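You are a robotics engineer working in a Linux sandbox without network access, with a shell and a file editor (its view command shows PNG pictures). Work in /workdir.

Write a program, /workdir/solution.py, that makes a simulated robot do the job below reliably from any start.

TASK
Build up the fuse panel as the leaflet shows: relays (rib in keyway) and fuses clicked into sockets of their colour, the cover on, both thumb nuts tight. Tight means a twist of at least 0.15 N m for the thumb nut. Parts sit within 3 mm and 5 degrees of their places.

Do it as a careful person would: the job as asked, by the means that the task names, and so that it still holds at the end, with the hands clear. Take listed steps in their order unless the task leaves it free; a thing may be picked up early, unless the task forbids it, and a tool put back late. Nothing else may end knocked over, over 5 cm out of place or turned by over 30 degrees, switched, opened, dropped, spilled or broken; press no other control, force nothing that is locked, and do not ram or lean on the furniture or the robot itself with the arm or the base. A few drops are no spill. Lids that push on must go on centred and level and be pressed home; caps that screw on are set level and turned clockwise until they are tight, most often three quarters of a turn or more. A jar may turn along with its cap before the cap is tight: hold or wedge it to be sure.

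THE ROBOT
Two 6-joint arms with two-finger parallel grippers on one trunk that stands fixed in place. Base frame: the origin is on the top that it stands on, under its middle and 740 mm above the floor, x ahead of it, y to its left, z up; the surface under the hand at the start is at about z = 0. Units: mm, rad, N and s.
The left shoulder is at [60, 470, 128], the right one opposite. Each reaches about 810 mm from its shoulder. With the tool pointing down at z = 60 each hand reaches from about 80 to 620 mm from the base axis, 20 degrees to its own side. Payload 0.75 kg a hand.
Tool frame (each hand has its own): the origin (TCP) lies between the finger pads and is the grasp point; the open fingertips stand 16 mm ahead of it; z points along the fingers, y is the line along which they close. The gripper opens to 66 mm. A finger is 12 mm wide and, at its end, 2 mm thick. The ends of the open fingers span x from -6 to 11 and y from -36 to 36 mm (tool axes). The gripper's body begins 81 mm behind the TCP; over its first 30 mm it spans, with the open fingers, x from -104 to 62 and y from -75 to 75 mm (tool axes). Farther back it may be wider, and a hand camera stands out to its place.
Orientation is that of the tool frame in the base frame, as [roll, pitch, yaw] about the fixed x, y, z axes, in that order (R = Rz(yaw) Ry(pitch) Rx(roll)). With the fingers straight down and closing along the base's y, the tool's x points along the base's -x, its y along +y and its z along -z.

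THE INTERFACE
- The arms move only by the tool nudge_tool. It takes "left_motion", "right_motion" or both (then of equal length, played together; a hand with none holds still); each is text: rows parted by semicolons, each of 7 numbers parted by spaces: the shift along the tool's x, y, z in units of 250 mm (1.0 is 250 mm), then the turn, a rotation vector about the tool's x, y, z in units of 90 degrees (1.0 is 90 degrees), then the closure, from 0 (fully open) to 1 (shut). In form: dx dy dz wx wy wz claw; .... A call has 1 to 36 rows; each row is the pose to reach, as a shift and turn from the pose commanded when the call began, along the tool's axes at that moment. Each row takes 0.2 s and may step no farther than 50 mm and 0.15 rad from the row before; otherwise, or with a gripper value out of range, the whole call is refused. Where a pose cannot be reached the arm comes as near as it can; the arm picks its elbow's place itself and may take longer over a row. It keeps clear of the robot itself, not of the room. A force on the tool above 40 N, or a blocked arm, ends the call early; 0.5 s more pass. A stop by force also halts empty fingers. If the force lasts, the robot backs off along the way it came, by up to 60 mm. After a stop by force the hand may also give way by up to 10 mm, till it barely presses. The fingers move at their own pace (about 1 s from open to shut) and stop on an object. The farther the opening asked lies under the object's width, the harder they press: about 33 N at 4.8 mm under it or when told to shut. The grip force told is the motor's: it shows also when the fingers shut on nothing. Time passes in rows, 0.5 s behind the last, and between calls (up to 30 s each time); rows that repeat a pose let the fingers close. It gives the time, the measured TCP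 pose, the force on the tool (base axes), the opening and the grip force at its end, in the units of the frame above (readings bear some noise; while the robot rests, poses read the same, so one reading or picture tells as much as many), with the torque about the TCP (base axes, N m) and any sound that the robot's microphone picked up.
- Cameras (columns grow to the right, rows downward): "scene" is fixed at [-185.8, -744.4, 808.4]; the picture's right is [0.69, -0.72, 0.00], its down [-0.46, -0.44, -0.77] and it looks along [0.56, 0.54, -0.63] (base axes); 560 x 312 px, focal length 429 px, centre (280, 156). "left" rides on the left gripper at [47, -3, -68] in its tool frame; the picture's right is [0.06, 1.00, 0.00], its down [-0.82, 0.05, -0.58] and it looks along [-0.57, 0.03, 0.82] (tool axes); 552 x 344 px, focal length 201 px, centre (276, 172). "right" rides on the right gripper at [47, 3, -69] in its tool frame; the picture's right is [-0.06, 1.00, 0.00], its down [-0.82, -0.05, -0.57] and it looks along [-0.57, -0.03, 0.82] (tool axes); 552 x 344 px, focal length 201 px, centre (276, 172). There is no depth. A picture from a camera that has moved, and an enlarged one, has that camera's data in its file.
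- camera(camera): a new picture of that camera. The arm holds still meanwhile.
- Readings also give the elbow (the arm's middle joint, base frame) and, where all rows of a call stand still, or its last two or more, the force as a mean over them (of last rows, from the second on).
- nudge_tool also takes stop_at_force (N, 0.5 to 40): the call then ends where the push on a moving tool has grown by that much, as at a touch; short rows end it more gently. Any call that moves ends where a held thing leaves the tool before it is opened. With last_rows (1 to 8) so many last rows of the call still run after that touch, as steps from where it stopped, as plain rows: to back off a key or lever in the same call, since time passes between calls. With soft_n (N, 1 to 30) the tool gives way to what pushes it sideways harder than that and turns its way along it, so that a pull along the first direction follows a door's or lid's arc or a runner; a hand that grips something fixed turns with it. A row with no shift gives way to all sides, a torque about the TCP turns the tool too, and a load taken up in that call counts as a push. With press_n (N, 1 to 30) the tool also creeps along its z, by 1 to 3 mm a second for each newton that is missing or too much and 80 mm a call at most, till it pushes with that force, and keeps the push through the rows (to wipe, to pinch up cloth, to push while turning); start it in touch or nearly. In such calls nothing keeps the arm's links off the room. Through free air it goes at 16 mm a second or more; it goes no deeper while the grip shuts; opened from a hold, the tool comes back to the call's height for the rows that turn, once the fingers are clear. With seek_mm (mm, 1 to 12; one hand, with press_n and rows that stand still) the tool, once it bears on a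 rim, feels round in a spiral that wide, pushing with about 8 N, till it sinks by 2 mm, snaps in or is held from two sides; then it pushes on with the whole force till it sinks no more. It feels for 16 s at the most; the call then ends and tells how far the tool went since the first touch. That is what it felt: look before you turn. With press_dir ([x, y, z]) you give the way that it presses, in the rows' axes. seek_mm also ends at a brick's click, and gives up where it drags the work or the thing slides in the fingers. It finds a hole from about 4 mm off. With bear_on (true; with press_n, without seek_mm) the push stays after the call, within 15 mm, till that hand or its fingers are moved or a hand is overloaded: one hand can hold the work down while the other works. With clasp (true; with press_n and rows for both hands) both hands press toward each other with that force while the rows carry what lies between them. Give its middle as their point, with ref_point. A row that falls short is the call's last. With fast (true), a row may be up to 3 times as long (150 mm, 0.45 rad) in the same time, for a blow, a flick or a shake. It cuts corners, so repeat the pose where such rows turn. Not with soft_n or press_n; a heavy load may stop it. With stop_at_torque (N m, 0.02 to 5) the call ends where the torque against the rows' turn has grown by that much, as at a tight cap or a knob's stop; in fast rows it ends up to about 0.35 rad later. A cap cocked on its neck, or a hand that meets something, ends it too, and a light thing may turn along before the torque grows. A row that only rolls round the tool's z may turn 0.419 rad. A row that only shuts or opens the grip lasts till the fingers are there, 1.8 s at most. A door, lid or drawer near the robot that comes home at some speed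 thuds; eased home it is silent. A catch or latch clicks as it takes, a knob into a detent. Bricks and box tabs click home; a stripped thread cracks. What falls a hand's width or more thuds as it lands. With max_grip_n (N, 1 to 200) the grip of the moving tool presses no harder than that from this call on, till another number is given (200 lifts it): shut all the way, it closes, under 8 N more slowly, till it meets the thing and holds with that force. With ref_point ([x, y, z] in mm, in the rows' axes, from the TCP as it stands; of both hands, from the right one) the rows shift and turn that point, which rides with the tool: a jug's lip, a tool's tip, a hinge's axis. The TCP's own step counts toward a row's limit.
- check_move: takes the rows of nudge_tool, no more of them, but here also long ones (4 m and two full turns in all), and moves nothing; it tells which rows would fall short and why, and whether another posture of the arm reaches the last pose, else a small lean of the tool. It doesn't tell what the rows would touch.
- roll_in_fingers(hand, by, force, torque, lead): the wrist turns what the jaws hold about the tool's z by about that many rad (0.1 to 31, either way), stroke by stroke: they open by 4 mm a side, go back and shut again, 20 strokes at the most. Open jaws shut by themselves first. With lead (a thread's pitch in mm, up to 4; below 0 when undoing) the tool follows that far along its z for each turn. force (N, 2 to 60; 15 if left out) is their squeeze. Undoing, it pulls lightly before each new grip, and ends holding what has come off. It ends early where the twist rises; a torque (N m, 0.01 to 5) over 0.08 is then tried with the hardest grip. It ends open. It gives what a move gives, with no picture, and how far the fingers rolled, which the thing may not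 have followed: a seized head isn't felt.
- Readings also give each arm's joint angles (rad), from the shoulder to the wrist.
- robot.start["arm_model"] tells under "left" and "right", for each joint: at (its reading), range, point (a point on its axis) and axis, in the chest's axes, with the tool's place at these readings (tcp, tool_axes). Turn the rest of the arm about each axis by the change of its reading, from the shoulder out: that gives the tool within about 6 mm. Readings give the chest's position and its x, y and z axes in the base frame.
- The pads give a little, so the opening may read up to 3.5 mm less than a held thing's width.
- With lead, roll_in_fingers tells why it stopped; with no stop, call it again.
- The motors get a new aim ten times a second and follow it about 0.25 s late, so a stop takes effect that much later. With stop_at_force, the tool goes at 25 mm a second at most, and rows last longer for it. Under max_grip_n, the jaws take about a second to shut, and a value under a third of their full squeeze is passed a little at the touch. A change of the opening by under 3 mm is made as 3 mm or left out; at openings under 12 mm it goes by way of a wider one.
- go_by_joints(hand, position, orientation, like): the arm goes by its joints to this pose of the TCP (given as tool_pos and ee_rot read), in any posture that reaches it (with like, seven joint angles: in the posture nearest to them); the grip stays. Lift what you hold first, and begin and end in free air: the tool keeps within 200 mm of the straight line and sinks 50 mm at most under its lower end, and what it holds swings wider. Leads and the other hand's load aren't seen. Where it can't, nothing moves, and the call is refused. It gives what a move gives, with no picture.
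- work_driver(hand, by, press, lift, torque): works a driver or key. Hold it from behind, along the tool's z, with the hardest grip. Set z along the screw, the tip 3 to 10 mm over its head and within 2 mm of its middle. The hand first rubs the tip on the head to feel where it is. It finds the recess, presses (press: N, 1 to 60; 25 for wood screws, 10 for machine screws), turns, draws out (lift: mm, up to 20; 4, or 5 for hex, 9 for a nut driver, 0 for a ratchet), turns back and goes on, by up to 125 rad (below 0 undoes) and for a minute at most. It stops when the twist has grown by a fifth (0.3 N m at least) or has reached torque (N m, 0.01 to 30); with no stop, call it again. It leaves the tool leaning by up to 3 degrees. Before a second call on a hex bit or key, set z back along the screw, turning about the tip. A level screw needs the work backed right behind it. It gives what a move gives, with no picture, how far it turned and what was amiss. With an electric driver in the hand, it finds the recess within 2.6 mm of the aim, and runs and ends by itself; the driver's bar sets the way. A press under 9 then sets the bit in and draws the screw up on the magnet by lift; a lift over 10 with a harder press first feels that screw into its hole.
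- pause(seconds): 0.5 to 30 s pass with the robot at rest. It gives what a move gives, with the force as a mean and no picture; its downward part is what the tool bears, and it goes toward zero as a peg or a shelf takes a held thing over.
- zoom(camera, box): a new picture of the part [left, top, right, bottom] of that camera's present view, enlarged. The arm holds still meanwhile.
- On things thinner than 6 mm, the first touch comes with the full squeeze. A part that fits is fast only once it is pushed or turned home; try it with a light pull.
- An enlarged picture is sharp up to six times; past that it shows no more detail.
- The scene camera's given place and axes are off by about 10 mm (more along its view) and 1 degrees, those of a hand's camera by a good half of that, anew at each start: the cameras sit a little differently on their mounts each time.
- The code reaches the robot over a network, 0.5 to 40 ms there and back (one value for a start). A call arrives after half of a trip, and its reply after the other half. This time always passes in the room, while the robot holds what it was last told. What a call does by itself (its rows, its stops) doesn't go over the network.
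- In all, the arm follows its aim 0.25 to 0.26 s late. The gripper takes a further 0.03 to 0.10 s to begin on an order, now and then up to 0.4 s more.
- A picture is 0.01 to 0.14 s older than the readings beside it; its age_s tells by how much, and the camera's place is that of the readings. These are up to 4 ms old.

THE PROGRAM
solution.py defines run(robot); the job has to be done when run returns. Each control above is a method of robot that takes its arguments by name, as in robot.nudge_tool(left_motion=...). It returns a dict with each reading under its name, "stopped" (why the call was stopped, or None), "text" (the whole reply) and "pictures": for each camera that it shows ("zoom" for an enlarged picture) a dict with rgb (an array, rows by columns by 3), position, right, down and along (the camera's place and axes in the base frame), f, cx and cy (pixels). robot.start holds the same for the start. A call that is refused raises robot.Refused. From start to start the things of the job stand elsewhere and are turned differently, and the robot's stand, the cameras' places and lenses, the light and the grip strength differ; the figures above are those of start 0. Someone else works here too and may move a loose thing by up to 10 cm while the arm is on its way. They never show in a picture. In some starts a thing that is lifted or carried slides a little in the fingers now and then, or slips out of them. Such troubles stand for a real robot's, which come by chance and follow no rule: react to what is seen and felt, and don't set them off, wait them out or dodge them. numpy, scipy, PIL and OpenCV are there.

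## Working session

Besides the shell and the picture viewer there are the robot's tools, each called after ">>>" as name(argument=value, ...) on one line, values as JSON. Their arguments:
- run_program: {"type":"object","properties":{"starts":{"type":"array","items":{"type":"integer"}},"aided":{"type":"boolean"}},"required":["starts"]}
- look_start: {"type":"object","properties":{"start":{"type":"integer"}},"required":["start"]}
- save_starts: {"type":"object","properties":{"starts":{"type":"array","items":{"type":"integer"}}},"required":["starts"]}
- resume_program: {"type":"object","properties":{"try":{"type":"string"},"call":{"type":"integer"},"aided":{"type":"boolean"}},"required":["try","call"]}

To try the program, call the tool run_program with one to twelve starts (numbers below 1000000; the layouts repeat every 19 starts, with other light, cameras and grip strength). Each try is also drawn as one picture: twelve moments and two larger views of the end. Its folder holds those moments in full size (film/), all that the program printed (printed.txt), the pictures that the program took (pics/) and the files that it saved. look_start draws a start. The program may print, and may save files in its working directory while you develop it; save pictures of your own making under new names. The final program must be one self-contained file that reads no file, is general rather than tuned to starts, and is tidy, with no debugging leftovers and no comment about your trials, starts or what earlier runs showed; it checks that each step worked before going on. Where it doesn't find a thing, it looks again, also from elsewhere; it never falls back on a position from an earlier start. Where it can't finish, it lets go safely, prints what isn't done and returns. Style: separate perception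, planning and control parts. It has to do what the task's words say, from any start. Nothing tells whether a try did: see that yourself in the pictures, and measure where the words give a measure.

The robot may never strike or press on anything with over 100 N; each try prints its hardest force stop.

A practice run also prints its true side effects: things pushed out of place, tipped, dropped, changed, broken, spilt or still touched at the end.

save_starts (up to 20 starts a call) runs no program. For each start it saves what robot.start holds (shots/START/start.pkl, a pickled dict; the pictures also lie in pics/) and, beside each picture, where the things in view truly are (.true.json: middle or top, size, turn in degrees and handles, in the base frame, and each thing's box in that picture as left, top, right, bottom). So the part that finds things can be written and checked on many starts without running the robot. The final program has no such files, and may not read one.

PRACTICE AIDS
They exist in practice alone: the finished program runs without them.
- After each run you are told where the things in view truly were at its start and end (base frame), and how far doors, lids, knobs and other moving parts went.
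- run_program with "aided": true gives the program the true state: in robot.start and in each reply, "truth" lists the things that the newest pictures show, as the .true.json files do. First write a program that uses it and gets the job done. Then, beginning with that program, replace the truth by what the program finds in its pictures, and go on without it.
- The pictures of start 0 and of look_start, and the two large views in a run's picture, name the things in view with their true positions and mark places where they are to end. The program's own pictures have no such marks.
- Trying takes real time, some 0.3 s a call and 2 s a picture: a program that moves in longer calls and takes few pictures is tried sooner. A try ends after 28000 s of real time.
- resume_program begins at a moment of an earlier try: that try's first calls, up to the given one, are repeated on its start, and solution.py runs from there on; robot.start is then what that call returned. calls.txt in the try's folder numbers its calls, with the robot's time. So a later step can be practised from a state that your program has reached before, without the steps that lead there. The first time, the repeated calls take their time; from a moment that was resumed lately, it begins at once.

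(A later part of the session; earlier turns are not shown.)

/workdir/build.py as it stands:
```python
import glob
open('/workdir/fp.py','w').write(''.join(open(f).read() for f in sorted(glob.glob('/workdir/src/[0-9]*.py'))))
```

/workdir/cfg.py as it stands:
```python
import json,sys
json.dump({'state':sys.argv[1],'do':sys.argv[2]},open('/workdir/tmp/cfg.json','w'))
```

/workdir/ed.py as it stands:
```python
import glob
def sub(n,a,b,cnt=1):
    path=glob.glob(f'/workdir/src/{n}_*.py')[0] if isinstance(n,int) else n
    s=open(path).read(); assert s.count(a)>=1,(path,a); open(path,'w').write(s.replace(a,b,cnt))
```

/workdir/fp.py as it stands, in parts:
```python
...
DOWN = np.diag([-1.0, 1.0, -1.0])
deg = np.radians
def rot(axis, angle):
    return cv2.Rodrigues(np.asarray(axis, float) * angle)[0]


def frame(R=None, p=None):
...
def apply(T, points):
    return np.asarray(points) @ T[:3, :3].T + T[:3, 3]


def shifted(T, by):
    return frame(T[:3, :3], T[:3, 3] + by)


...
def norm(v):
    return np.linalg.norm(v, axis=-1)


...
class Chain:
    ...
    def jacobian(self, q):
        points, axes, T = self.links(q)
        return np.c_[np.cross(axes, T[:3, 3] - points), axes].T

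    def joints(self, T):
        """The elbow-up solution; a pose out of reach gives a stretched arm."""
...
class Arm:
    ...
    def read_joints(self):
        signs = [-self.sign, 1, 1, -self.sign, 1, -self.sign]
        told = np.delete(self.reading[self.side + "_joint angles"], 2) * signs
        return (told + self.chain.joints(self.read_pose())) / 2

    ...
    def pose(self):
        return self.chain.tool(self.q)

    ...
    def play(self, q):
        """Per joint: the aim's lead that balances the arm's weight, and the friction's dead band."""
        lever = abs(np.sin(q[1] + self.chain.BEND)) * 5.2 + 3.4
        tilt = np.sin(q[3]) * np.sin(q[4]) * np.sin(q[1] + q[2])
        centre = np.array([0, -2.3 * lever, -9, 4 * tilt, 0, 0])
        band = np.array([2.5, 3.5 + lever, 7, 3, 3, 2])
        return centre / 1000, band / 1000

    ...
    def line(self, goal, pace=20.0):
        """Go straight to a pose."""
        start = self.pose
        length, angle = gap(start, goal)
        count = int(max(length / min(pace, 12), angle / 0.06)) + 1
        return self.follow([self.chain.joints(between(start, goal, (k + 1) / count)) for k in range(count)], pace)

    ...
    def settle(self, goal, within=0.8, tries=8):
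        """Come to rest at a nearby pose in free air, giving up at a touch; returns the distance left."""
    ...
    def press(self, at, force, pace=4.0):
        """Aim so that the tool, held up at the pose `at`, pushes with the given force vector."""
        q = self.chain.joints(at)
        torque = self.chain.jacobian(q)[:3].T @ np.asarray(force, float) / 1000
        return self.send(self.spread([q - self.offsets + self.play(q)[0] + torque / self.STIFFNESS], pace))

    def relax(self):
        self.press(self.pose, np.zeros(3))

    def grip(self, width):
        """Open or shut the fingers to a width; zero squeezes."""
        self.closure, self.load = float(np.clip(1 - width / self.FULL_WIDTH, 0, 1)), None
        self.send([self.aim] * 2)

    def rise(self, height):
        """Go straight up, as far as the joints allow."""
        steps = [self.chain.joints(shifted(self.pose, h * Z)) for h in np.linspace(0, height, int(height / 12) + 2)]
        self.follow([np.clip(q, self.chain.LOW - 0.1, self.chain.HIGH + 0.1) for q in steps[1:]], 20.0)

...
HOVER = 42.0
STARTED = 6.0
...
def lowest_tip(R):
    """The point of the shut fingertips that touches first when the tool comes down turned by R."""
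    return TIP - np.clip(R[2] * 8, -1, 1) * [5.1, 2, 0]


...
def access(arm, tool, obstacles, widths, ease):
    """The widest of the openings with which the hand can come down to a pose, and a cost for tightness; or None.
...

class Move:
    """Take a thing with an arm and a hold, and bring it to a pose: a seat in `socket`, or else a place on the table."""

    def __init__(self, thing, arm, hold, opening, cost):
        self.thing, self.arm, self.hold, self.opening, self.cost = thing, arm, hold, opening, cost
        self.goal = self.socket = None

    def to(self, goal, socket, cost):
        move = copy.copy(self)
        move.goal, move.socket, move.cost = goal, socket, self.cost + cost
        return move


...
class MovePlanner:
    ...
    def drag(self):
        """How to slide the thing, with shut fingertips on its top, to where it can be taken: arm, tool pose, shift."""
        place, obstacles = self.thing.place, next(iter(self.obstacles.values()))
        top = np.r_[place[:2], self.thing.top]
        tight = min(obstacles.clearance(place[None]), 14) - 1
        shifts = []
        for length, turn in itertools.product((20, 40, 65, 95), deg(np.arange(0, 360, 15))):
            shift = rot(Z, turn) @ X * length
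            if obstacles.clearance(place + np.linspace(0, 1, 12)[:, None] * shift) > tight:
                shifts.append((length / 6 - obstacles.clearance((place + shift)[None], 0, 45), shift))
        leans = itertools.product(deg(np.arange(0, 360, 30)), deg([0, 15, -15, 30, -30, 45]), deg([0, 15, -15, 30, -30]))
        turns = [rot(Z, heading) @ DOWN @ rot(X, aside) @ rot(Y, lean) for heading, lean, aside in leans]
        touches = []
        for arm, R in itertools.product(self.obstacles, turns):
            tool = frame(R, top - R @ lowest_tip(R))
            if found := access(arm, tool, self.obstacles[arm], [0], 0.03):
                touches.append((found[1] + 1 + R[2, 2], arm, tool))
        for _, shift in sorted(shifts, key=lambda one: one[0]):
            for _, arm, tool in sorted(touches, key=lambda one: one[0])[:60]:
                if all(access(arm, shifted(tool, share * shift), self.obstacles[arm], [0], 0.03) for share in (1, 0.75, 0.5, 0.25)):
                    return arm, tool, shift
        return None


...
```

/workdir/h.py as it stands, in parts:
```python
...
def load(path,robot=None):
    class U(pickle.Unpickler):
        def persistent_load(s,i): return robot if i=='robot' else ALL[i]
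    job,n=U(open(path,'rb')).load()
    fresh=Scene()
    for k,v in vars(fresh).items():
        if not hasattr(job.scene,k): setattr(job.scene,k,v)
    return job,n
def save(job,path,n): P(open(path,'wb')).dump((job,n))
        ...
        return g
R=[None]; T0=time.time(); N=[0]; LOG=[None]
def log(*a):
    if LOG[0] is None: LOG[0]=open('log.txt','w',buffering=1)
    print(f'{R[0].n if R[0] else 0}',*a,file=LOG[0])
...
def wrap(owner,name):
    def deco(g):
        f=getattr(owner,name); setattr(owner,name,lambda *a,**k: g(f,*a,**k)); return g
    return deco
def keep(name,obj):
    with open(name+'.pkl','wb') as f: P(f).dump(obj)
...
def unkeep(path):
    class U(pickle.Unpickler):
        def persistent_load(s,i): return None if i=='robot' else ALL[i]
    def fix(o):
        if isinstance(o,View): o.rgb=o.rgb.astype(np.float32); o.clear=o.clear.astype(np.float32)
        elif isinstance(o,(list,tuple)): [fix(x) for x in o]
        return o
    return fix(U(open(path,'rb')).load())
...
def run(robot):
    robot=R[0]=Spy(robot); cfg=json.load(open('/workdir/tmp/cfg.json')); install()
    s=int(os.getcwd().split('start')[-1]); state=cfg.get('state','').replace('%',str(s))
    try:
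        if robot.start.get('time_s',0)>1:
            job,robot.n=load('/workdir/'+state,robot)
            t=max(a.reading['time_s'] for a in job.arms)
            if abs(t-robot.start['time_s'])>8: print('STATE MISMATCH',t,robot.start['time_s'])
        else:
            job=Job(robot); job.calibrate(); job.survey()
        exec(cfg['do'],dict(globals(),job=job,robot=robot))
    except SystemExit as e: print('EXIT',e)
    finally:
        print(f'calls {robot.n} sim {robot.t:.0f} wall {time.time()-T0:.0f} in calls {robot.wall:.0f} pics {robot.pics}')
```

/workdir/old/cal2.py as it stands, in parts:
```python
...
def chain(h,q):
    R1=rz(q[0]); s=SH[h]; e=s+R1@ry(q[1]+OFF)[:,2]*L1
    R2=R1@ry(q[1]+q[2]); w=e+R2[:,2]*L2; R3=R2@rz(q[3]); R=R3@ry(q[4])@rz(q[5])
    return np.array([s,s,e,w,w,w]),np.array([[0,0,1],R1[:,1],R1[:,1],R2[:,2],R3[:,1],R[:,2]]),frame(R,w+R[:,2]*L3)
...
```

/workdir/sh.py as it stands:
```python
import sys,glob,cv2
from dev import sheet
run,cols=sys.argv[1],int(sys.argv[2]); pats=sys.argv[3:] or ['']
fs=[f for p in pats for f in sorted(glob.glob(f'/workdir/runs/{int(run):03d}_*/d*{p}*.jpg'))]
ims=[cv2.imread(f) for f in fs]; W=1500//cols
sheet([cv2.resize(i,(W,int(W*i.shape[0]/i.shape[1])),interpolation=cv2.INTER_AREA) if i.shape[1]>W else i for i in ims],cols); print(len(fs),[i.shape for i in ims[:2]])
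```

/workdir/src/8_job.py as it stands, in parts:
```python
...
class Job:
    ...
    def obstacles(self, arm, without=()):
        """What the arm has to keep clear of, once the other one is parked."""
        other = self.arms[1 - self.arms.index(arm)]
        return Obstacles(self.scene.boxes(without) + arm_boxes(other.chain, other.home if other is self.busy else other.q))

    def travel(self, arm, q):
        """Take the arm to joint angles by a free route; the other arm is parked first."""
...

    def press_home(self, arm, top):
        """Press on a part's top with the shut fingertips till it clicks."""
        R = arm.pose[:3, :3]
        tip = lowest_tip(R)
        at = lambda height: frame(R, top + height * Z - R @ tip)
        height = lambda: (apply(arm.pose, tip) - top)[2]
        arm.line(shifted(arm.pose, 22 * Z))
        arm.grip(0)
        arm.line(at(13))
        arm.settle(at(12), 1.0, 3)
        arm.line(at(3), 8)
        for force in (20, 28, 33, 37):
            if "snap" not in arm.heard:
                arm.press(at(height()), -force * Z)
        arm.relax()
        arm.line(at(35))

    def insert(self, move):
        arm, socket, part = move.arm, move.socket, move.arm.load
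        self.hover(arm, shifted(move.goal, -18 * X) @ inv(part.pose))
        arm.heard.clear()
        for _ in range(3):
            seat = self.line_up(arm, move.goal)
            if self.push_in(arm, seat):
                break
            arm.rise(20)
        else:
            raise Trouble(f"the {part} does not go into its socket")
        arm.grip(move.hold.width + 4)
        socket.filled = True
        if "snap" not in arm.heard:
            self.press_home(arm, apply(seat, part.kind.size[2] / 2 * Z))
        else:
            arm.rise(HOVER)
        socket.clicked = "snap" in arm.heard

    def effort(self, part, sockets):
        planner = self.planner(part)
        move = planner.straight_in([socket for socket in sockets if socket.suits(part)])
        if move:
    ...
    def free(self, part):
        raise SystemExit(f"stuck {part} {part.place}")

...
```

```bash
cd /workdir; cut -c1-220 runs/020_start0/log.txt
```

```text
131 == advance sim 0 wall 94
135   update 0.7s ['pur 0.84 [438 430  14]'] missing []
135 == advance sim 152 wall 100
135  take purple relay [438. 430.  14.] left cost 0.7 open 45 tilt 0 -> [90. 80. 14.]
138   hover 0.75 [ 0.2 -0.  -0.1] [-0. -0. -0.]
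139    settle x0 [0.5 0.4 0.8] F [1.6 0.4 2.1]
140    settle x0 [0.3 0.4 0.2] F [0.  0.1 1.4]
142   width 29.7
145    settle x1 [ 0.4 -0.6 -0. ] F [ 0.  -0.3  0. ]
148 == advance sim 173 wall 119
148  take purple relay [90. 80. 14.] right cost 0.7 open 45 tilt 49 -> purple relay in row 1, place 3
152   hover 0.71 [ 2.6 -0.   1. ] [ 0.  -0.2 -0.1]
153    settle x0 [0.7 0.4 0.6] F [0.7 0.1 0.7]
162    settle x8 [-1.3  0.4  0.6] F [-0.1  1.1 -2.6]
164   width 29.9
169   hand 0.77 [-0.2 -2.5  1. ] [1.3 0.7 0.4]
170   labels 124 0.68 [0.3 0.1 0.4] [-0.2 -0.6 -0.1]
179    settle x8 [-0.1  0.3  0.3] F [-0.1  0.3 -1.7]
181    press 10 z 68.2 moved [ 0.5 -0.4 -1.4] F [1.4 2.9 4.6] w 29.9
182    press 16 z 66.8 moved [ 0.4 -0.8 -2.4] F [ 2.6  3.  10.7] w 29.7
183    press 22 z 64.4 moved [ 0.3 -1.1 -1.6] F [ 1.   2.  17.8] w 29.7
184    press 0 z 62.7 moved [ 0.3 -0.4 -0.2] F [-0.3 -0.8 -2.3] w 29.7
184   pushed True [-0.6  1.5  4.2] [0.  0.3 0.4] z0 58.3
189    settle x1 [ 0.  -0.2  0.1] F [-2.5 -3.5 -0.5]
191    press 20 z 76.9 moved [-0.7  1.  -0.8] F [ 2.3  4.1 17.5] w 0.0
192    press 28 z 76.2 moved [-1.2  0.9 -0.5] F [ 6.2  7.1 24.8] w 0.0
193    press 33 z 75.8 moved [-1.2  0.8 -0.3] F [ 5.1  8.8 29.8] w 0.0
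194    press 37 z 75.6 moved [-1.   0.9 -0.1] F [ 6.6 11.1 30.5] w 0.0
195    press 0 z 75.5 moved [-0.4 -0.2 -0.3] F [-0.8 -1.1  2.2] w 0.0
196   INSERTED purple relay in row 1, place 3 NOCLICK
196 == advance sim 234 wall 177
200   update 0.9s ['blr 0.84 [580 348  14]'] missing []
200 == advance sim 242 wall 184
200  take blue relay [580. 348.  14.] left cost 0.8 open 45 tilt 0 -> [90. 80. 14.]
203   hover 0.78 [ 0.2 -0.  -1. ] [0.2 0.6 0. ]
207    settle x3 [-0.2 -0.8 -1.4] F [ 2.9 -0.6 -2. ]
214    settle x6 [-0.3 -0.6 -0.4] F [-0.3  0.4 -1.4]
216   width 29.7
219    settle x1 [ 0.1 -0.4  0. ] F [-0.6 -1.4  2. ]
222 == advance sim 272 wall 211
222  take blue relay [90. 80. 14.] right cost 0.7 open 45 tilt 49 -> blue relay in row 1, place 5
226   hover 0.77 [ 1.9 -0.1  0.7] [-0.1 -0.  -0.1]
227    settle x0 [0.4 1.  0.4] F [-0.1  0.9  1. ]
232    settle x4 [-0.5  0.1 -0.6] F [ 0.4  1.5 -1.4]
234   width 29.9
239   hand 0.83 [-0.1 -1.1  0.9] [ 0.4 -0.4  0.4]
240   labels 40 0.74 [ 0.4 -0.   1.6] [-1.3  0.4 -0.2]
245    settle x4 [-0.4  0.  -0.2] F [-0.7 -1.3 -2.5]
247    press 10 z 68.5 moved [ 0.2 -0.9 -1.5] F [1.7 4.2 5.9] w 29.7
248    press 16 z 67.1 moved [ 0.3 -2.5 -2.6] F [ 4.3  5.3 12.6] w 29.7
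249    press 22 z 64.4 moved [ 0.3 -2.4 -0.9] F [ 4.8  5.5 19.3] w 29.7
250    press 0 z 63.5 moved [-0.1  0.1  0.1] F [ 0.2 -0.5  0.6] w 29.7
250   pushed True [-0.1  2.3  5.9] [ 0.2 -0.2  0.6] z0 57.7
255    settle x1 [-0.5  0.4 -0. ] F [-1.9 -2.   0. ]
257    press 20 z 77.3 moved [-2.3 -0.2 -0.7] F [ 3.9  6.6 19.7] w 0.0
258    press 28 z 76.7 moved [-2.9 -0.8 -0.3] F [ 5.2 10.3 27.4] w 0.0
259    press 33 z 76.4 moved [-3.  -1.1 -0. ] F [ 7.3 12.5 29.6] w 0.0
260    press 37 z 76.3 moved [-3.2 -1.4 -0.4] F [ 7.8 14.  33.7] w 0.0
261    press 0 z 75.9 moved [-0.5  0.5  0.6] F [ 1.  -0.4  0.2] w 0.0
262   INSERTED blue relay in row 1, place 5 NOCLICK
262 == advance sim 330 wall 267
266   update 0.7s ['whr 0.87 [340 416  14]'] missing []
266 == advance sim 338 wall 274
266  take white relay [340. 416.  14.] left cost 0.8 open 45 tilt 0 -> [90. 80. 14.]
269   hover 0.85 [ 0.2  0.  -1.4] [0.  0.2 0.2]
270    settle x0 [ 0.4 -0.4  0.9] F [ 0.9 -0.3  0.9]
274    settle x3 [ 0.1  0.3 -0.1] F [ 1.1 -0.3  1.9]
276   width 29.7
279    settle x1 [-0.9 -0.7  0.4] F [-0.2 -1.   1.1]
282 == advance sim 362 wall 296
282  take white relay [90. 80. 14.] right cost 0.7 open 45 tilt 49 -> white relay in row 1, place 2
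286   hover 0.75 [ 2.7 -0.1  1.6] [-0.1 -0.  -0. ]
287    settle x0 [ 0.4 -0.1 -0. ] F [-0.2 -0.8  1.2]
291    settle x3 [-0.1  0.2 -0.4] F [-1.  -1.6 -1.8]
293   width 29.9
298   hand 0.73 [ 0.1 -0.4 -0.7] [ 0.6 -0.3  0.4]
299   labels 128 0.74 [ 0.2 -0.2  0.5] [-0.2 -0.4 -0.1]
308    settle x8 [-1.5 -1.  -1.4] F [-0.6 -0.4 -2.4]
310    press 10 z 69.8 moved [-0.1 -0.3 -1. ] F [2.8 3.8 4.2] w 29.7
311    press 16 z 68.8 moved [-0.1 -0.8 -2.9] F [3.1 4.2 9.6] w 29.7
312    press 0 z 65.9 moved [-0.  -0.1 -0.1] F [ 0.9  0.  -1.3] w 29.7
312   pushed True [0.  1.  5.4] [0.4 0.3 0.1] z0 60.2
318    settle x2 [0.1 0.6 0.1] F [1.  0.  0.5]
320    press 20 z 78.6 moved [ 0.  0. -2.] F [ 1.3  2.  15.3] w 0.0
321    press 28 z 76.5 moved [-1.  -0.1 -1.4] F [ 3.6  4.  21.9] w 0.0
322    press 33 z 75.2 moved [-1.1 -0.3 -1.3] F [ 4.8  5.8 25.6] w 0.0
323    press 37 z 73.9 moved [-0.9 -0.2 -0.1] F [ 4.5  7.2 32.2] w 0.0
324    heard snap nudge_tool
324    press 0 z 73.8 moved [0.1 0.2 0.2] F [1.1 1.3 1.7] w 0.0
325   INSERTED white relay in row 1, place 2 clicked
325 == advance sim 416 wall 347
329   update 1.1s ['blr 0.76 [450  64  14]', 'orf 0.59 [404  -7   5]'] missing []
329 == advance sim 421 wall 352
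329  take blue relay [450.  64.  14.] left cost 1.9 open 45 tilt 1 -> [90. 80. 14.]
333   hover 0.78 [2.1 0.1 0.1] [ 0.2 -0.6  0.1]
337    settle x3 [ 0.1  0.9 -1.2] F [-4.5  5.1 -0.1]
338    settle x0 [-0.2 -0.6  0.2] F [-1.   0.   1.4]
340   width 29.7
343    settle x1 [ 0.6 -0.3 -0. ] F [-0.1 -1.4  1.7]
346 == advance sim 453 wall 378
346  take blue relay [90. 80. 14.] right cost 1.4 open 45 tilt 49 -> blue relay in row 1, place 1
350   hover -0.67 [10.7 -0.  22.5] [0. 0. 0.]
350   TROUBLE the blue relay does not lie as expected [90. 80. 14.]
355   update 1.0s ['yef 0.88 [175  86   5]'] missing ['blue relay']
359   update 3.6s ['yef 0.91 [167 -66   4]', 'blf 0.88 [137 181   5]', 'yef 0.86 [175  86   5]', 'blr 0.80 [145  15  14]', 'ref 0.69 [118 -33   5]', 'blf 0.68 [275 120   5]', 'ref 0.47 [493 244   5]'] missing []
359 == advance sim 480 wall 402
362   update 1.4s ['yef 0.89 [174  87   5]', 'blr 0.83 [146  15  14]', 'ref 0.79 [118 -33   4]'] missing []
362 == advance sim 487 wall 409
362  take blue relay [146.  15.  14.] right cost 1.5 open 45 tilt 0 -> [ 130. -140.   14.]
366   hover 0.78 [ 0.8  0.1 -1.3] [-0.5  1.7  0.2]
370    settle x3 [-1.   1.   0.2] F [-0.2 -3.2 -1.8]
373    settle x2 [0.4 0.  0.3] F [0.7 1.4 1.9]
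375   width 29.7
378    settle x1 [-0.7 -0.4 -0.1] F [0.5 1.  0.8]
381 == advance sim 518 wall 435
381  take blue relay [ 130. -140.   14.] right cost 1.4 open 45 tilt 49 -> blue relay in row 1, place 1
384   hover 0.78 [-1.6 -0.1  0.7] [-0.   0.5  0. ]
386    settle x1 [ 0.3  0.7 -0. ] F [-0.3  0.7  1.3]
394    settle x7 [-0.1 -0.2  0.2] F [-0.6  1.3  1. ]
396   width 29.9
401   hand 0.86 [-0.1 -0.1  0. ] [ 1.1 -0.1  0.3]
402   labels 108 0.71 [ 0.1 -0.2  0.5] [-0.2 -0.6 -0.1]
404    settle x1 [-0.1  0.1 -0.3] F [-0.1  0.1  1.8]
406    press 10 z 69.6 moved [ 0.2  0.4 -1.4] F [1.7 2.6 4.9] w 29.7
407    press 16 z 68.1 moved [ 0.3  0.3 -2.3] F [ 1.7  1.8 10.6] w 29.7
408    press 22 z 65.8 moved [ 0.  -0.2 -1.3] F [ 3.   2.9 15.3] w 29.7
409    press 0 z 64.5 moved [-0.1  0.3  0.1] F [-0.5 -0.4 -2. ] w 29.7
409   pushed True [-0.1  0.   4.9] [0.3 0.5 0.1] z0 59.7
413    settle x0 [-0.1 -0.6  0.7] F [-1.8 -1.6  0.3]
415    press 20 z 77.8 moved [ 1.4 -0.4 -1.1] F [ 1.8 -0.9 19.4] w 0.0
416    press 28 z 76.7 moved [-0.4 -1.3 -3. ] F [ 2.4  2.8 21.9] w 0.0
417    heard snap nudge_tool
417    press 33 z 73.6 moved [ 0.9 -1.  -0.9] F [ 2.2  2.5 26.4] w 0.0
418    press 0 z 72.8 moved [0.3 1.2 1. ] F [-0.1  0.3  0.3] w 0.0
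419   INSERTED blue relay in row 1, place 1 clicked
419 == advance sim 560 wall 475
423   update 0.9s ['whr 0.87 [546 188  14]', 'ref 0.47 [493 244   5]'] missing []
423 == advance sim 568 wall 482
423  take white relay [546. 188.  14.] left cost 2.2 open 50 tilt 38 -> [ 130. -200.   14.]
426   hover 0.16 [-1.2  0.  -0.8] [ 0.  -0.5 -0.1]
426   TROUBLE the white relay does not lie as expected [545.59 187.82  14.02]
430   update 0.9s ['whr 0.85 [546 188  14]', 'ref 0.47 [493 244   5]'] missing []
430 == advance sim 584 wall 496
430  take white relay [546. 188.  14.] left cost 2.5 open 50 tilt 20 -> [450.  60.  14.]
434   hover 0.83 [-0.2  0.  -1.4] [-0.  -0.1 -0.1]
436    settle x1 [ 0.1 -0.7 -0.3] F [-0.4 -0.5  1.9]
444    settle x7 [ 0.1  0.1 -0.5] F [ 5.  -1.6 -0.5]
446   width 34.8
450    settle x1 [-0.1 -0.7 -0.2] F [ 2.1 -3.   1. ]
453 == advance sim 628 wall 532
453  take white relay [450.  60.  14.] right cost 0.7 open 45 tilt 49 -> white relay in row 1, place 4
457   hover 0.85 [0.6 0.1 1.8] [0.  0.2 0.1]
461    settle x3 [0.3 0.4 0.1] F [ 3.7  3.9 -1. ]
470    settle x8 [ 0.1 -0.8 -0.9] F [ 4.4  3.9 -3.2]
472   width 29.7
477   hand 0.78 [ 0.1  0.8 -0.2] [1.3 0.1 0. ]
478   labels 78 0.68 [0.5 0.  0.3] [ 0.1 -0.4 -0.2]
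483    settle x4 [-0.4  0.2  0.1] F [-1.2 -1.  -0.1]
485    press 10 z 69.0 moved [-0.4  0.2 -2.3] F [2.8 5.1 4.5] w 29.7
486    press 16 z 66.7 moved [-0.4 -0.4 -2.6] F [3.7 5.6 9.8] w 29.7
487    press 0 z 64.2 moved [ 0.  0. -0.] F [-1.  -3.1 -0.6] w 29.7
487   pushed True [0.4 0.4 4.8] [0.2 0.1 0.5] z0 59.3
492    settle x1 [-0.   0.2 -0.6] F [-1.7 -4.1  0.3]
494    press 20 z 78.1 moved [-1.6 -0.8 -1.6] F [ 3.3  6.5 16.3] w 0.0
495    press 28 z 76.4 moved [-1.3 -1.2 -0. ] F [ 2.5  4.7 23. ] w 0.0
496    press 33 z 76.4 moved [-1.4 -0.9  0. ] F [ 6.3  9.1 27.6] w 0.0
497    press 37 z 76.4 moved [-1.6 -1.1 -0.3] F [ 6.7  9.7 31.5] w 0.0
498    press 0 z 76.2 moved [-0.1  0.7  0.6] F [ 0.1 -0.4 -0.1] w 0.0
499   INSERTED white relay in row 1, place 4 NOCLICK
```

```bash
cd /workdir; python3 sh.py 20 4 hand sight
```

```text
10 [(344, 552, 3), (344, 552, 3)]
```

View /workdir/tmp/g.png

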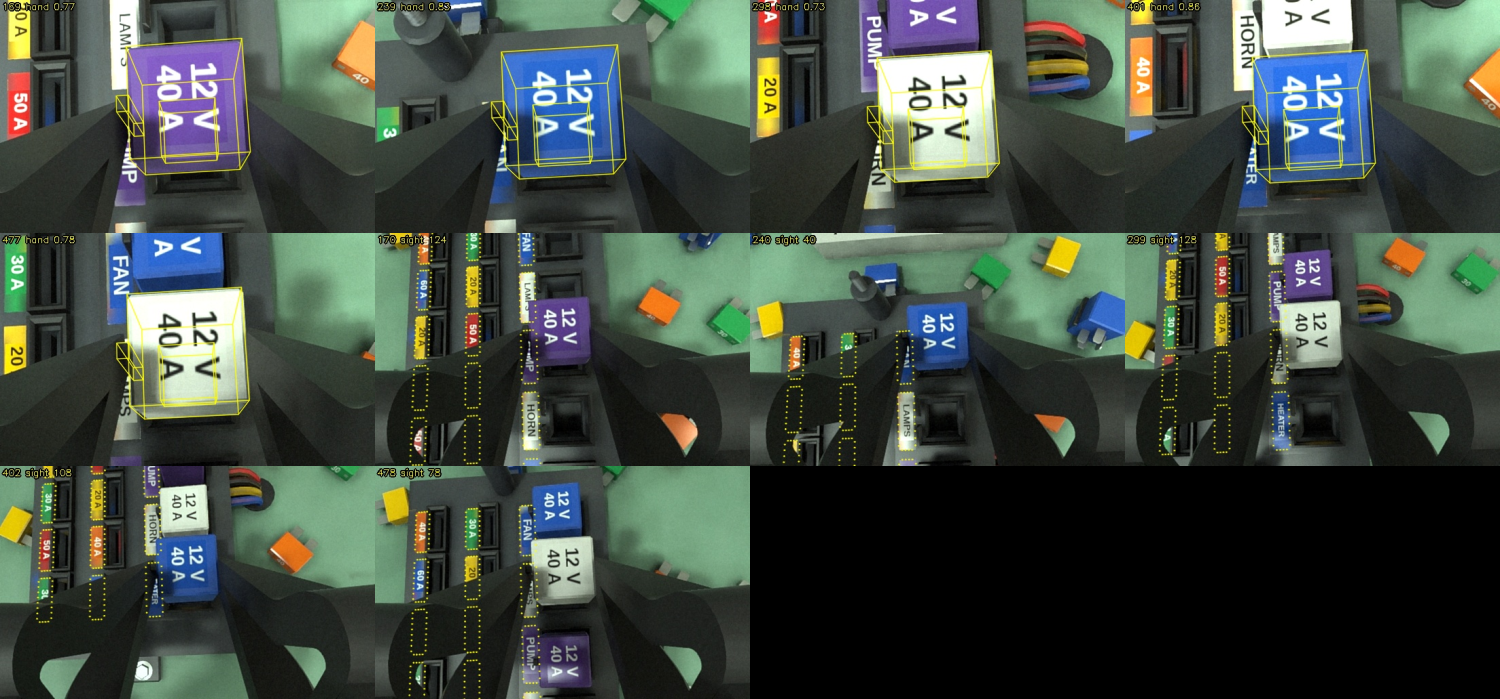

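```bash
cd /workdir; head -c 1500 runs/020_start0/calls.txt | tail -c 700; echo; sed -n '191,195p' runs/020_start0/calls.txt | cut -c1-300; python3 - <<'E'
from ed import sub
sub('h.py',"""    finally:
""","""    finally:
        try: save(job,f'state{robot.n:04d}.pkl',robot.n); keep('sends',SENDS)
        except Exception as e: print(e)
""")
sub('h.py',"R=[None];","SENDS=[]; R=[None];")
open('hooks.py','a').write('''    @wrap(Arm,'send')
    def _(f,arm,aims,**k):
        r=f(arm,aims,**k); SENDS.append((R[0].n,arm.side,arm.aim.copy(),arm.read_joints(),arm.force,np.array(arm.reading[arm.side+'_ft_torque']),arm.offsets.copy())); return r
''')
E
python3 cfg.py 'runs/020_start0/state0453.pkl' '
S=[s for s in job.scene.sockets if s.row==0 and not s.filled]; job.attempt(job.advance,S)'
python3 - <<'E'
import cv2
a=cv2.imread('/workdir/runs/020_start0/film.png'); print(a.shape)
E
ls runs/020_start0/film
```

```text
.4 s nudge_tool
48 66.5 s pause
49 66.5 s zoom
50 68.3 s nudge_tool
51 69.3 s pause
52 69.3 s zoom
53 70.9 s nudge_tool
54 71.9 s pause
55 71.9 s zoom
56 75.1 s nudge_tool
57 76.1 s pause
58 76.1 s zoom
59 76.2 s zoom
60 78.1 s nudge_tool
61 79.1 s pause
62 79.1 s zoom
63 79.2 s zoom
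64 80.5 s nudge_tool
65 81.5 s pause
66 81.5 s zoom
67 83.5 s nudge_tool
68 84.5 s pause
69 84.5 s zoom
70 86.5 s nudge_tool
71 87.5 s pause
72 87.5 s zoom
73 91.0 s nudge_tool
74 92.0 s pause
75 92.0 s zoom
76 93.6 s nudge_tool
77 94.6 s pause
78 94.6 s zoom
79 95.8 s nudge_tool
80 96.8 s pause
81 96.8 s zoom
82 99.2 s nudge_tool
83 100.2 s pause
84 100.2 s zoom
85 100.3 s zoom
86 102.0 s nudge_tool
87 103.0 s 
191 225.7 s nudge_tool
192 227.1 s nudge_tool
193 228.3 s nudge_tool
194 229.2 s nudge_tool
195 232.7 s nudge_tool
(1000, 1280, 3)
00_0s.png
01_37s.png
02_61s.png
03_97s.png
04_120s.png
05_169s.png
06_216s.png
07_299s.png
08_376s.png
09_521s.png
10_618s.png
11_690s.png
```

>>> resume_program(try="020_start0", call=453)

```text
start 0: the program ran to its end; ended at 688 s after 44 calls; force stops 0; side effects: none; picture: runs/021_start0/film.png
truly, at the start (base frame, mm): panel cover middle [345.0, -480.0, 29.0], turned 135.0 degrees; blue relay middle [440.0, 61.0, 14.0], turned -157.0 degrees; white relay middle [333.0, 409.0, 14.0], turned -95.0 degrees; purple relay middle [432.0, 435.0, 14.0], turned 84.0 degrees; white relay middle [546.0, 190.0, 14.0], turned -4.0 degrees; blue relay middle [569.0, 351.0, 14.0], turned 121.0 degrees; yellow blade fuse middle [421.0, 130.0, 5.0], turned 63.0 degrees; red blade fuse middle [489.0, 251.0, 5.0], turned -48.0 degrees; yellow blade fuse middle [168.0, -71.0, 5.0], turned -118.0 degrees; orange blade fuse middle [402.0, -1.0, 5.0], turned -36.0 degrees; blue blade fuse middle [124.0, 177.0, 5.0], turned 108.0 degrees; orange blade fuse middle [407.0, -103.0, 5.0], turned -48.0 degrees; blue blade fuse middle [268.0, 113.0, 9.0], turned -178.0 degrees; yellow blade fuse middle [162.0,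 84.0, 5.0], turned 104.0 degrees; green blade fuse middle [162.0, 301.0, 5.0], turned 10.0 degrees; red blade fuse middle [108.0, -37.0, 5.0], turned 121.0 degrees
truly, at the end (base frame, mm): panel cover middle [345.0, -480.0, 29.0], turned 135.0 degrees; blue relay middle [315.0, -139.0, 41.0], turned -90.0 degrees; white relay middle [314.0, -95.0, 42.0], turned -90.0 degrees; purple relay middle [314.0, -51.0, 44.0], turned -90.0 degrees; white relay middle [314.0, -6.0, 45.0], turned -90.0 degrees; blue relay middle [314.0, 38.0, 45.0], turned -90.0 degrees; green blade fuse middle [462.0, -21.0, 5.0], turned -45.0 degrees; yellow blade fuse middle [421.0, 130.0, 5.0], turned 63.0 degrees; red blade fuse middle [489.0, 251.0, 5.0], turned -48.0 degrees; yellow blade fuse middle [168.0, -71.0, 5.0], turned -118.0 degrees; orange blade fuse middle [402.0, -1.0, 5.0], turned -36.0 degrees; blue blade fuse middle [124.0, 177.0, 5.0], turned 108.0 degrees; blue blade fuse middle [268.0, 113.0, 9.0], turned -178.0 degrees; yellow blade fuse middle [162.0, 84.0, 5.0], turned 104.0 degrees; green blade fuse middle [162.0, 301.0, 5.0], turned 10.0 degrees; red blade fuse middle [108.0, -37.0, 5.0], turned 121.0 degrees
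NOCLICK white relay in row 1, place 4
calls 497 sim 688 wall 431 in calls 54 pics 4
```

```bash
cd /workdir; cat > t8.py <<'E'
from h import *
job,n=load('runs/021_start0/state0497.pkl'); S=unkeep('runs/021_start0/sends.pkl'); arm=job.arms[1]
for n,side,aim,q,F,M,off in S[-19:]:
    J=arm.chain.jacobian(q); tau=-(J[:3].T@F/1000+J[3:].T@M); lead=aim-q-arm.play(q)[0]
    print(n,'F',F,'M',M,'tau',tau,'K*lead',lead*arm.STIFFNESS)
print(q)
E
python3 t8.py; python3 - <<'E'
import cv2,glob
f=sorted(glob.glob('/workdir/runs/020_start0/pics/*zoom*.png')); print(len(f),f[:3])
a=cv2.imread('/workdir/runs/020_start0/d0240_sight.jpg'); b=cv2.imread('/workdir/runs/020_start0/d0299_sight.jpg')
import numpy as np
g=lambda i:(255*(cv2.resize(i[215:344,240:420],None,fx=4,fy=4,interpolation=cv2.INTER_CUBIC)/255.)**.5).astype(np.uint8)
cv2.imwrite('/workdir/tmp/g.png',np.hstack([g(a),g(b)]))
E
```

```text
479 F [ 2.3  2.2 -2.1] M [ 0.05 -0.01 -0.01] tau [ 0.52 -0.84  0.31  0.01  0.49 -0.  ] K*lead [-0.13 -3.29  1.54  0.36 -0.12 -0.  ]
480 F [ 2.4  3.6 -0.9] M [-0.06  0.03  0.08] tau [ 0.13 -0.27  1.   -0.09  0.49  0.04] K*lead [-0.16 -3.67  1.55  0.23 -0.02  0.01]
481 F [ 2.7  2.6 -2. ] M [-0.01 -0.04 -0.07] tau [ 0.66 -0.79  0.5   0.    0.63 -0.03] K*lead [-0.14 -4.07  1.55  0.18 -0.03  0.03]
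482 F [-2.3 -2.1  3.1] M [-0.1   0.08  0.1 ] tau [-0.63  1.24 -0.06 -0.04 -0.58  0.02] K*lead [ 0.06  2.74  0.95 -0.41 -0.1   0.09]
483 F [0.5 4.9 4.9] M [ 0.28 -0.14 -0.13] tau [-0.84  3.1   3.38 -0.8   0.67 -0.01] K*lead [-0.03  4.89  2.49 -0.84  0.35  0.07]
484 F [ 2.1  5.1 10.8] M [ 0.27 -0.13 -0.06] tau [-0.24  6.19  5.76 -1.12  1.07  0.04] K*lead [ 0.06  7.09  5.22 -1.59  0.27  0.12]
485 F [-0.4 -1.9 -1.5] M [-0.19 -0.08 -0.05] tau [ 0.33 -1.   -1.2   0.35 -0.14  0.01] K*lead [-0.02  0.06 -0.02  0.09  0.05 -0.01]
486 F [ 0.   0.1 -0.1] M [-0.02 -0.06  0.03] tau [-0.05 -0.02  0.01  0.06  0.02  0.06] K*lead [ 0.    0.03  0.08 -0.5   0.01  0.09]
487 F [-0.1 -0.2 -2.3] M [ 0.07 -0.03 -0.09] tau [ 0.09 -1.11 -0.8   0.1  -0.01 -0.05] K*lead [-0.   -4.22 -1.64 -0.45 -0.14  0.07]
488 F [ 1.7  1.5 -2.6] M [0.01 0.1  0.08] tau [ 0.33 -1.27 -0.27  0.08  0.18 -0.  ] K*lead [-0.01 -2.98 -1.57 -0.48 -0.1   0.04]
489 F [-2.4 -2.8  0.1] M [-0.05  0.1   0.07] tau [-0.47 -0.24 -1.22  0.13 -0.72 -0.01] K*lead [ 0.09  3.61 -2.66  0.06 -0.06 -0.01]
490 F [-2.2 -3.1  0.3] M [0.02 0.11 0.09] tau [-0.33 -0.09 -1.14  0.11 -0.68 -0.  ] K*lead [ 0.04  3.94 -2.61  0.62 -0.03 -0.1 ]
491 F [-0.1 -0.7  3.5] M [-0.02  0.09  0.07] tau [ 0.06  1.69  0.96 -0.19 -0.05 -0.01] K*lead [-0.07  3.94  1.64 -0.14 -0.21 -0.02]
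492 F [ 5.4  6.4 16.8] M [0.21 0.01 0.06] tau [ 0.85  9.27  8.72 -1.55  1.87  0.04] K*lead [-0.1  10.13  6.33 -2.32  0.42  0.09]
493 F [ 5.8  9.  24.2] M [ 0.38  0.11 -0.07] tau [ 0.53 13.27 12.12 -2.48  2.32 -0.12] K*lead [-0.07 14.72  9.06 -3.1   0.51  0.08]
494 F [ 5.6  8.9 27.6] M [ 0.29 -0.03  0.04] tau [ 0.35 15.02 13.26 -2.51  2.39  0.06] K*lead [-0.05 17.38 10.81 -3.45  0.63  0.09]
495 F [ 4.4  9.6 30.3] M [ 0.51 -0.01 -0.1 ] tau [-0.23 16.54 14.3  -3.    2.38 -0.06] K*lead [-0.02 19.42 12.24 -3.88  0.64  0.08]
496 F [-0.5 -0.6  3.3] M [-0.01  0.11  0.05] tau [-0.13  1.57  0.83 -0.23 -0.14 -0.03] K*lead [ 0.   -0.07  0.29  0.3  -0.13 -0.05]
497 F [-0.4  0.2 -2.5] M [ 0.05 -0.07 -0.09] tau [-0.14 -1.21 -0.85  0.12 -0.06 -0.02] K*lead [-0.1  -4.93 -0.24  0.63 -0.07 -0.1 ]
[0.92 0.32 1.75 0.74 0.62 1.95]
38 ['/workdir/runs/020_start0/pics/160_zoom.png', '/workdir/runs/020_start0/pics/163_zoom.png', '/workdir/runs/020_start0/pics/180_zoom.png']
```

View /workdir/tmp/g.png

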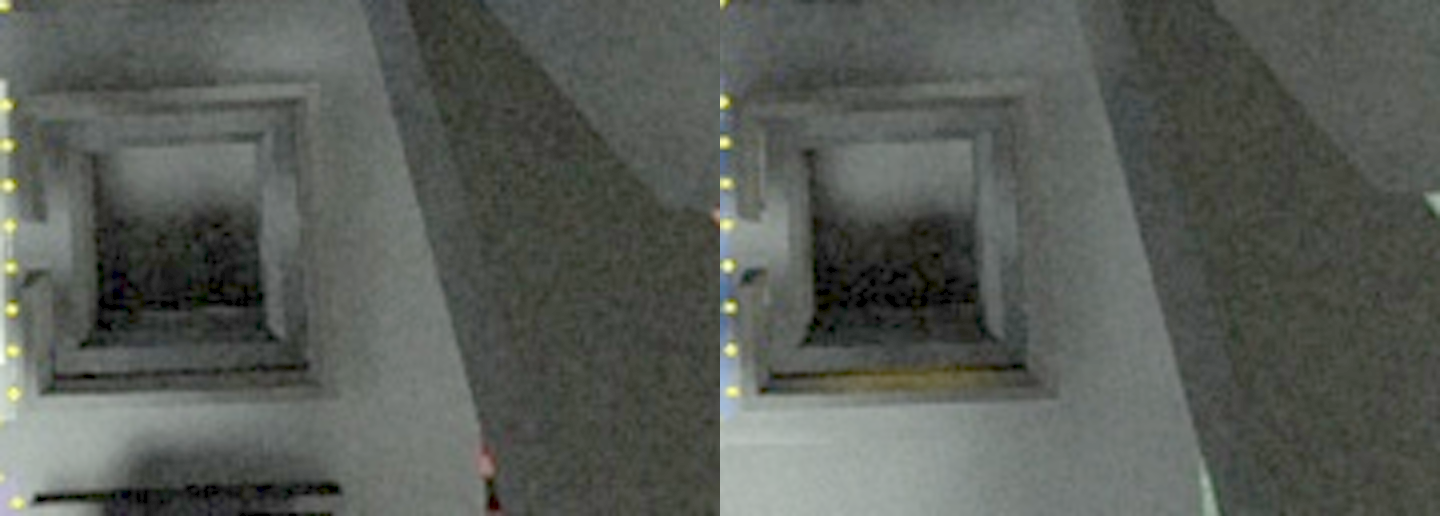

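```bash
cd /workdir; python3 - <<'E'
from ed import sub
sub(7,'''class Move:''','''def touches(point, obstacles, ease):
    """Ways to set the shut fingertips on a point, as cost, arm and tool pose; upright ones cost least."""
    found = []
    for heading, lean, aside in itertools.product(deg(np.arange(0, 360, 30)), deg([0, 12, -12, 27, -27, 45]), deg([0, 12, -12, 27, -27])):
        R = rot(Z, heading) @ DOWN @ rot(X, aside) @ rot(Y, lean)
        tool = frame(R, point - R @ lowest_tip(R))
        for arm in obstacles:
            if free := access(arm, tool, obstacles[arm], [0], ease):
                found.append((free[1] + 3 * np.hypot(lean, aside), arm, tool))
    return sorted(found, key=lambda one: one[0])


class Move:''')
sub(7,'''        leans = itertools.product(deg(np.arange(0, 360, 30)), deg([0, 15, -15, 30, -30, 45]), deg([0, 15, -15, 30, -30]))
        turns = [rot(Z, heading) @ DOWN @ rot(X, aside) @ rot(Y, lean) for heading, lean, aside in leans]
        touches = []
        for arm, R in itertools.product(self.obstacles, turns):
            tool = frame(R, top - R @ lowest_tip(R))
            if found := access(arm, tool, self.obstacles[arm], [0], 0.03):
                touches.append((found[1] + 1 + R[2, 2], arm, tool))
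''','''        ways = touches(top, self.obstacles, 0.03)[:60]
''')
sub(7,'sorted(touches, key=lambda one: one[0])[:60]:','ways:')
s=open('src/8_job.py').read()
a=s.index('    def press_home(self'); b=s.index('    def insert(self')
s=s[:a]+'''    def press_home(self, socket):
        """Press on the part in a socket with the shut fingertips till it clicks."""
        top = apply(self.scene.panel, socket.place + socket.kind.size[2] * Z)
        ways = touches(top + STARTED * Z, {arm: self.obstacles(arm) for arm in self.arms}, 0.15)
        _, arm, tool = min(ways, key=lambda way: way[0] + 0.8 * (way[1] is not self.busy)
                           + 0.1 * abs(way[1].chain.joints(way[2]) - way[1].q).sum())
        at = lambda height: shifted(tool, (height - STARTED) * Z)
        height = lambda: arm.pose[2, 3] - at(0)[2, 3]
        arm.grip(0)
        self.travel(arm, arm.chain.joints(at(25)))
        arm.line(at(14))
        arm.settle(at(13), 1.0, 3)
        arm.line(at(3), 8)
        arm.heard.clear()
        for force in (15, 22, 28, 33, 37):
            if "snap" not in arm.heard:
                arm.press(at(height()), -force * Z)
        arm.relax()
        socket.clicked = "snap" in arm.heard
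        arm.line(at(35))

'''+s[b:]
s=s.replace('''        if "snap" not in arm.heard:
            self.press_home(arm, apply(seat, part.kind.size[2] / 2 * Z))
        else:
            arm.rise(HOVER)
        socket.clicked = "snap" in arm.heard
''','''        socket.clicked = "snap" in arm.heard
        arm.rise(30)
        if not socket.clicked:
            self.press_home(socket)
''')
open('src/8_job.py','w').write(s)
open('hooks.py','a').write('''    @wrap(Job,'press_home')
    def _(f,job,s):
        f(job,s); log(' pressed',s,job.busy.side,'lean',np.degrees(np.arccos(-job.busy.pose[2,2])).round(),s.clicked)
''')
E
python3 build.py; python3 cfg.py 'runs/021_start0/state0497.pkl' '
for s in job.scene.sockets[:5]:
  if not s.clicked or s.index==1: job.attempt(job.press_home,s)'
```

```text
(no output)
```

>>> resume_program(try="021_start0", call=497)

```text
start 0: the program ran to its end; ended at 749 s after 48 calls; force stops 0; side effects: none; picture: runs/022_start0/film.png
truly, at the start (base frame, mm): panel cover middle [345.0, -480.0, 29.0], turned 135.0 degrees; blue relay middle [440.0, 61.0, 14.0], turned -157.0 degrees; white relay middle [333.0, 409.0, 14.0], turned -95.0 degrees; purple relay middle [432.0, 435.0, 14.0], turned 84.0 degrees; white relay middle [546.0, 190.0, 14.0], turned -4.0 degrees; blue relay middle [569.0, 351.0, 14.0], turned 121.0 degrees; yellow blade fuse middle [421.0, 130.0, 5.0], turned 63.0 degrees; red blade fuse middle [489.0, 251.0, 5.0], turned -48.0 degrees; yellow blade fuse middle [168.0, -71.0, 5.0], turned -118.0 degrees; orange blade fuse middle [402.0, -1.0, 5.0], turned -36.0 degrees; blue blade fuse middle [124.0, 177.0, 5.0], turned 108.0 degrees; orange blade fuse middle [407.0, -103.0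, 5.0], turned -48.0 degrees; blue blade fuse middle [268.0, 113.0, 9.0], turned -178.0 degrees; yellow blade fuse middle [162.0, 84.0, 5.0], turned 104.0 degrees; green blade fuse middle [162.0, 301.0, 5.0], turned 10.0 degrees; red blade fuse middle [108.0, -37.0, 5.0], turned 121.0 degrees
truly, at the end (base frame, mm): panel cover middle [345.0, -480.0, 29.0], turned 135.0 degrees; blue relay middle [315.0, -139.0, 41.0], turned -90.0 degrees; white relay middle [314.0, -6.0, 41.0], turned -90.0 degrees; blue relay middle [314.0, 38.0, 44.0], turned -90.0 degrees; green blade fuse middle [462.0, -21.0, 5.0], turned -45.0 degrees; yellow blade fuse middle [421.0, 130.0, 5.0], turned 63.0 degrees; yellow blade fuse middle [168.0, -71.0, 5.0], turned -118.0 degrees; orange blade fuse middle [402.0, -1.0, 5.0], turned -36.0 degrees; blue blade fuse middle [124.0, 177.0, 5.0], turned 108.0 degrees; orange blade fuse middle [407.0, -103.0, 5.0], turned -48.0 degrees; blue blade fuse middle [268.0, 113.0, 9.0], turned -178.0 degrees; yellow blade fuse middle [162.0, 84.0, 5.0], turned 104.0 degrees; green blade fuse middle [162.0, 301.0, 5.0], turned 10.0 degrees; red blade fuse middle [108.0, -37.0, 5.0], turned 121.0 degrees; green blade fuse middle [360.0, 112.0, 5.0], turned 138.0 degrees; thumb nut middle [63.0, -90.0, 8.0], turned -25.0 degrees
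calls 545 sim 749 wall 110 in calls 55 pics 0
```

```bash
cd /workdir; cut -c1-220 runs/022_start0/log.txt
```

```text
497 == <lambda> sim 0 wall 53
502    settle x2 [ 0.4 -0.5 -0.5] F [0.2 0.4 3. ]
504    press 15 z 78.6 moved [ 0.3 -0.7 -2.8] F [-0.2  0.1 10.4] w 0.0
505    press 22 z 75.8 moved [ 0.5 -0.5 -0.2] F [ 2.1  1.8 18.6] w 0.0
506    press 28 z 75.7 moved [ 1.5  0.  -0.4] F [ 0.8  2.4 28.4] w 0.0
507    press 33 z 75.3 moved [ 1.2  0.2 -0. ] F [ 3.3  4.7 36.9] w 0.0
508    press 37 z 75.3 moved [1.2 0.2 0. ] F [ 3.2  4.7 39.2] w 0.0
509    press 0 z 75.3 moved [-0.1  0.2  0. ] F [ 0.6  1.8 -0.9] w 0.0
510  pressed white relay in row 1, place 2 right lean 0.0 False
510 == <lambda> sim 705 wall 68
514    settle x1 [ 0.1 -0.  -0.1] F [0.7 0.9 1.7]
516    press 15 z 78.4 moved [ 0.6  0.4 -0.5] F [ 1.6  2.  12.6] w 0.0
517    press 22 z 77.9 moved [ 0.9  0.1 -0.1] F [ 2.6  3.8 19.2] w 0.0
518    press 28 z 77.8 moved [ 0.8  0.  -2. ] F [ 3.2  4.4 24.1] w 0.0
519    heard snap nudge_tool
519    press 33 z 75.8 moved [ 1.5  0.5 -0.2] F [ 4.9  5.6 27.8] w 0.0
520    press 0 z 75.5 moved [ 0.1  0.2 -0.3] F [0.8 2.3 1.9] w 0.0
521  pressed purple relay in row 1, place 3 right lean 0.0 True
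521 == <lambda> sim 718 wall 81
525    settle x1 [ 0.5 -0.1  0.2] F [0.2 1.  1.2]
527    press 15 z 79.0 moved [ 1.7  0.1 -0.3] F [ 1.9  2.6 15.4] w 0.0
528    press 22 z 78.6 moved [ 1.2 -0.1 -1.1] F [ 1.1  2.4 19.2] w 0.0
529    heard snap nudge_tool
529    press 28 z 77.5 moved [ 2.3  0.1 -2.4] F [ 4.3  6.8 24.5] w 0.0
530    press 0 z 75.2 moved [ 0.1  0.2 -0.2] F [ 0.  -1.3  0.2] w 0.0
531  pressed white relay in row 1, place 4 right lean 0.0 True
531 == <lambda> sim 731 wall 93
537    settle x3 [ 0.5 -1.2 -1.4] F [-0.3 -0.6 -1.2]
539    press 15 z 78.6 moved [ 1.   0.  -0.5] F [ 2.2  3.2 13. ] w 0.0
540    press 22 z 78.1 moved [1.  0.  0.6] F [ 3.6  6.8 19.8] w 0.0
541    press 28 z 78.7 moved [ 1.  -0.1 -0. ] F [ 5.2  7.9 22.5] w 0.0
542    press 33 z 78.6 moved [ 0.8 -0.1 -0.1] F [ 7.3 12.5 28.6] w 0.0
543    press 37 z 78.6 moved [ 0.8 -0.3 -0.8] F [ 7.5 14.9 31.3] w 0.0
544    press 0 z 77.8 moved [0.1 0.4 0.3] F [-0.1 -0.8  2.1] w 0.0
545  pressed blue relay in row 1, place 5 right lean 11.0 False
```

```bash
cd /workdir; python3 - <<'E'
from ed import sub
sub(8,'''        _, arm, tool = min(ways, key=lambda way: way[0] + 0.8 * (way[1] is not self.busy)
                           + 0.1 * abs(way[1].chain.joints(way[2]) - way[1].q).sum())''','''        _, arm, tool = min(ways, key=lambda way: way[0] + norm(way[1].chain.shoulder - top) / 60
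                           + 0.2 * abs(way[1].chain.joints(way[2]) - way[1].q).sum())''')
E
python3 build.py; python3 cfg.py 'runs/022_start0/state0545.pkl' '
for s in job.scene.sockets[4:5]: job.attempt(job.press_home,s)
arm=job.busy; arm.grip(66)
top=apply(job.scene.panel,[41,40,24])
for lean,head in ((25,0),(-30,0)):
  if job.look_from(arm,[arm.chain.joints(looking_at(arm,top,150,deg(-head),deg(lean)))],10):
    snap(arm.view(top,60),[Thing(RELAY,"",s.seats(job.scene.panel)[0]) for s in job.scene.sockets[:5]],"side")
'
```

```text
(no output)
```

>>> resume_program(try="022_start0", call=545)

```text
start 0: the program ran to its end; ended at 776 s after 17 calls; force stops 0; side effects: none; picture: runs/023_start0/film.png
truly, at the start (base frame, mm): panel cover middle [345.0, -480.0, 29.0], turned 135.0 degrees; blue relay middle [440.0, 61.0, 14.0], turned -157.0 degrees; white relay middle [333.0, 409.0, 14.0], turned -95.0 degrees; purple relay middle [432.0, 435.0, 14.0], turned 84.0 degrees; white relay middle [546.0, 190.0, 14.0], turned -4.0 degrees; blue relay middle [569.0, 351.0, 14.0], turned 121.0 degrees; yellow blade fuse middle [421.0, 130.0, 5.0], turned 63.0 degrees; red blade fuse middle [489.0, 251.0, 5.0], turned -48.0 degrees; yellow blade fuse middle [168.0, -71.0, 5.0], turned -118.0 degrees; orange blade fuse middle [402.0, -1.0, 5.0], turned -36.0 degrees; blue blade fuse middle [124.0, 177.0, 5.0], turned 108.0 degrees; orange blade fuse middle [407.0, -103.0, 5.0], turned -48.0 degrees; blue blade fuse middle [268.0, 113.0, 9.0], turned -178.0 degrees; yellow blade fuse middle [162.0, 84.0, 5.0], turned 104.0 degrees; green blade fuse middle [162.0, 301.0, 5.0], turned 10.0 degrees; red blade fuse middle [108.0, -37.0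, 5.0], turned 121.0 degrees
truly, at the end (base frame, mm): panel cover middle [345.0, -480.0, 29.0], turned 135.0 degrees; white relay middle [314.0, -94.0, 41.0], turned -90.0 degrees; purple relay middle [314.0, -50.0, 41.0], turned -90.0 degrees; white relay middle [314.0, -6.0, 41.0], turned -90.0 degrees; blue relay middle [314.0, 39.0, 41.0], turned -90.0 degrees; green blade fuse middle [462.0, -21.0, 5.0], turned -45.0 degrees; yellow blade fuse middle [421.0, 130.0, 5.0], turned 63.0 degrees; red blade fuse middle [489.0, 251.0, 5.0], turned -48.0 degrees; yellow blade fuse middle [168.0, -71.0, 5.0], turned -118.0 degrees; orange blade fuse middle [402.0, -1.0, 5.0], turned -36.0 degrees; blue blade fuse middle [124.0, 177.0, 5.0], turned 108.0 degrees; orange blade fuse middle [407.0, -103.0, 5.0], turned -48.0 degrees; blue blade fuse middle [268.0, 113.0, 9.0], turned -178.0 degrees; yellow blade fuse middle [162.0, 84.0, 5.0], turned 104.0 degrees; green blade fuse middle [162.0, 301.0, 5.0], turned 10.0 degrees; green blade fuse middle [360.0, 112.0, 5.0], turned 138.0 degrees
calls 562 sim 776 wall 77 in calls 21 pics 2
```

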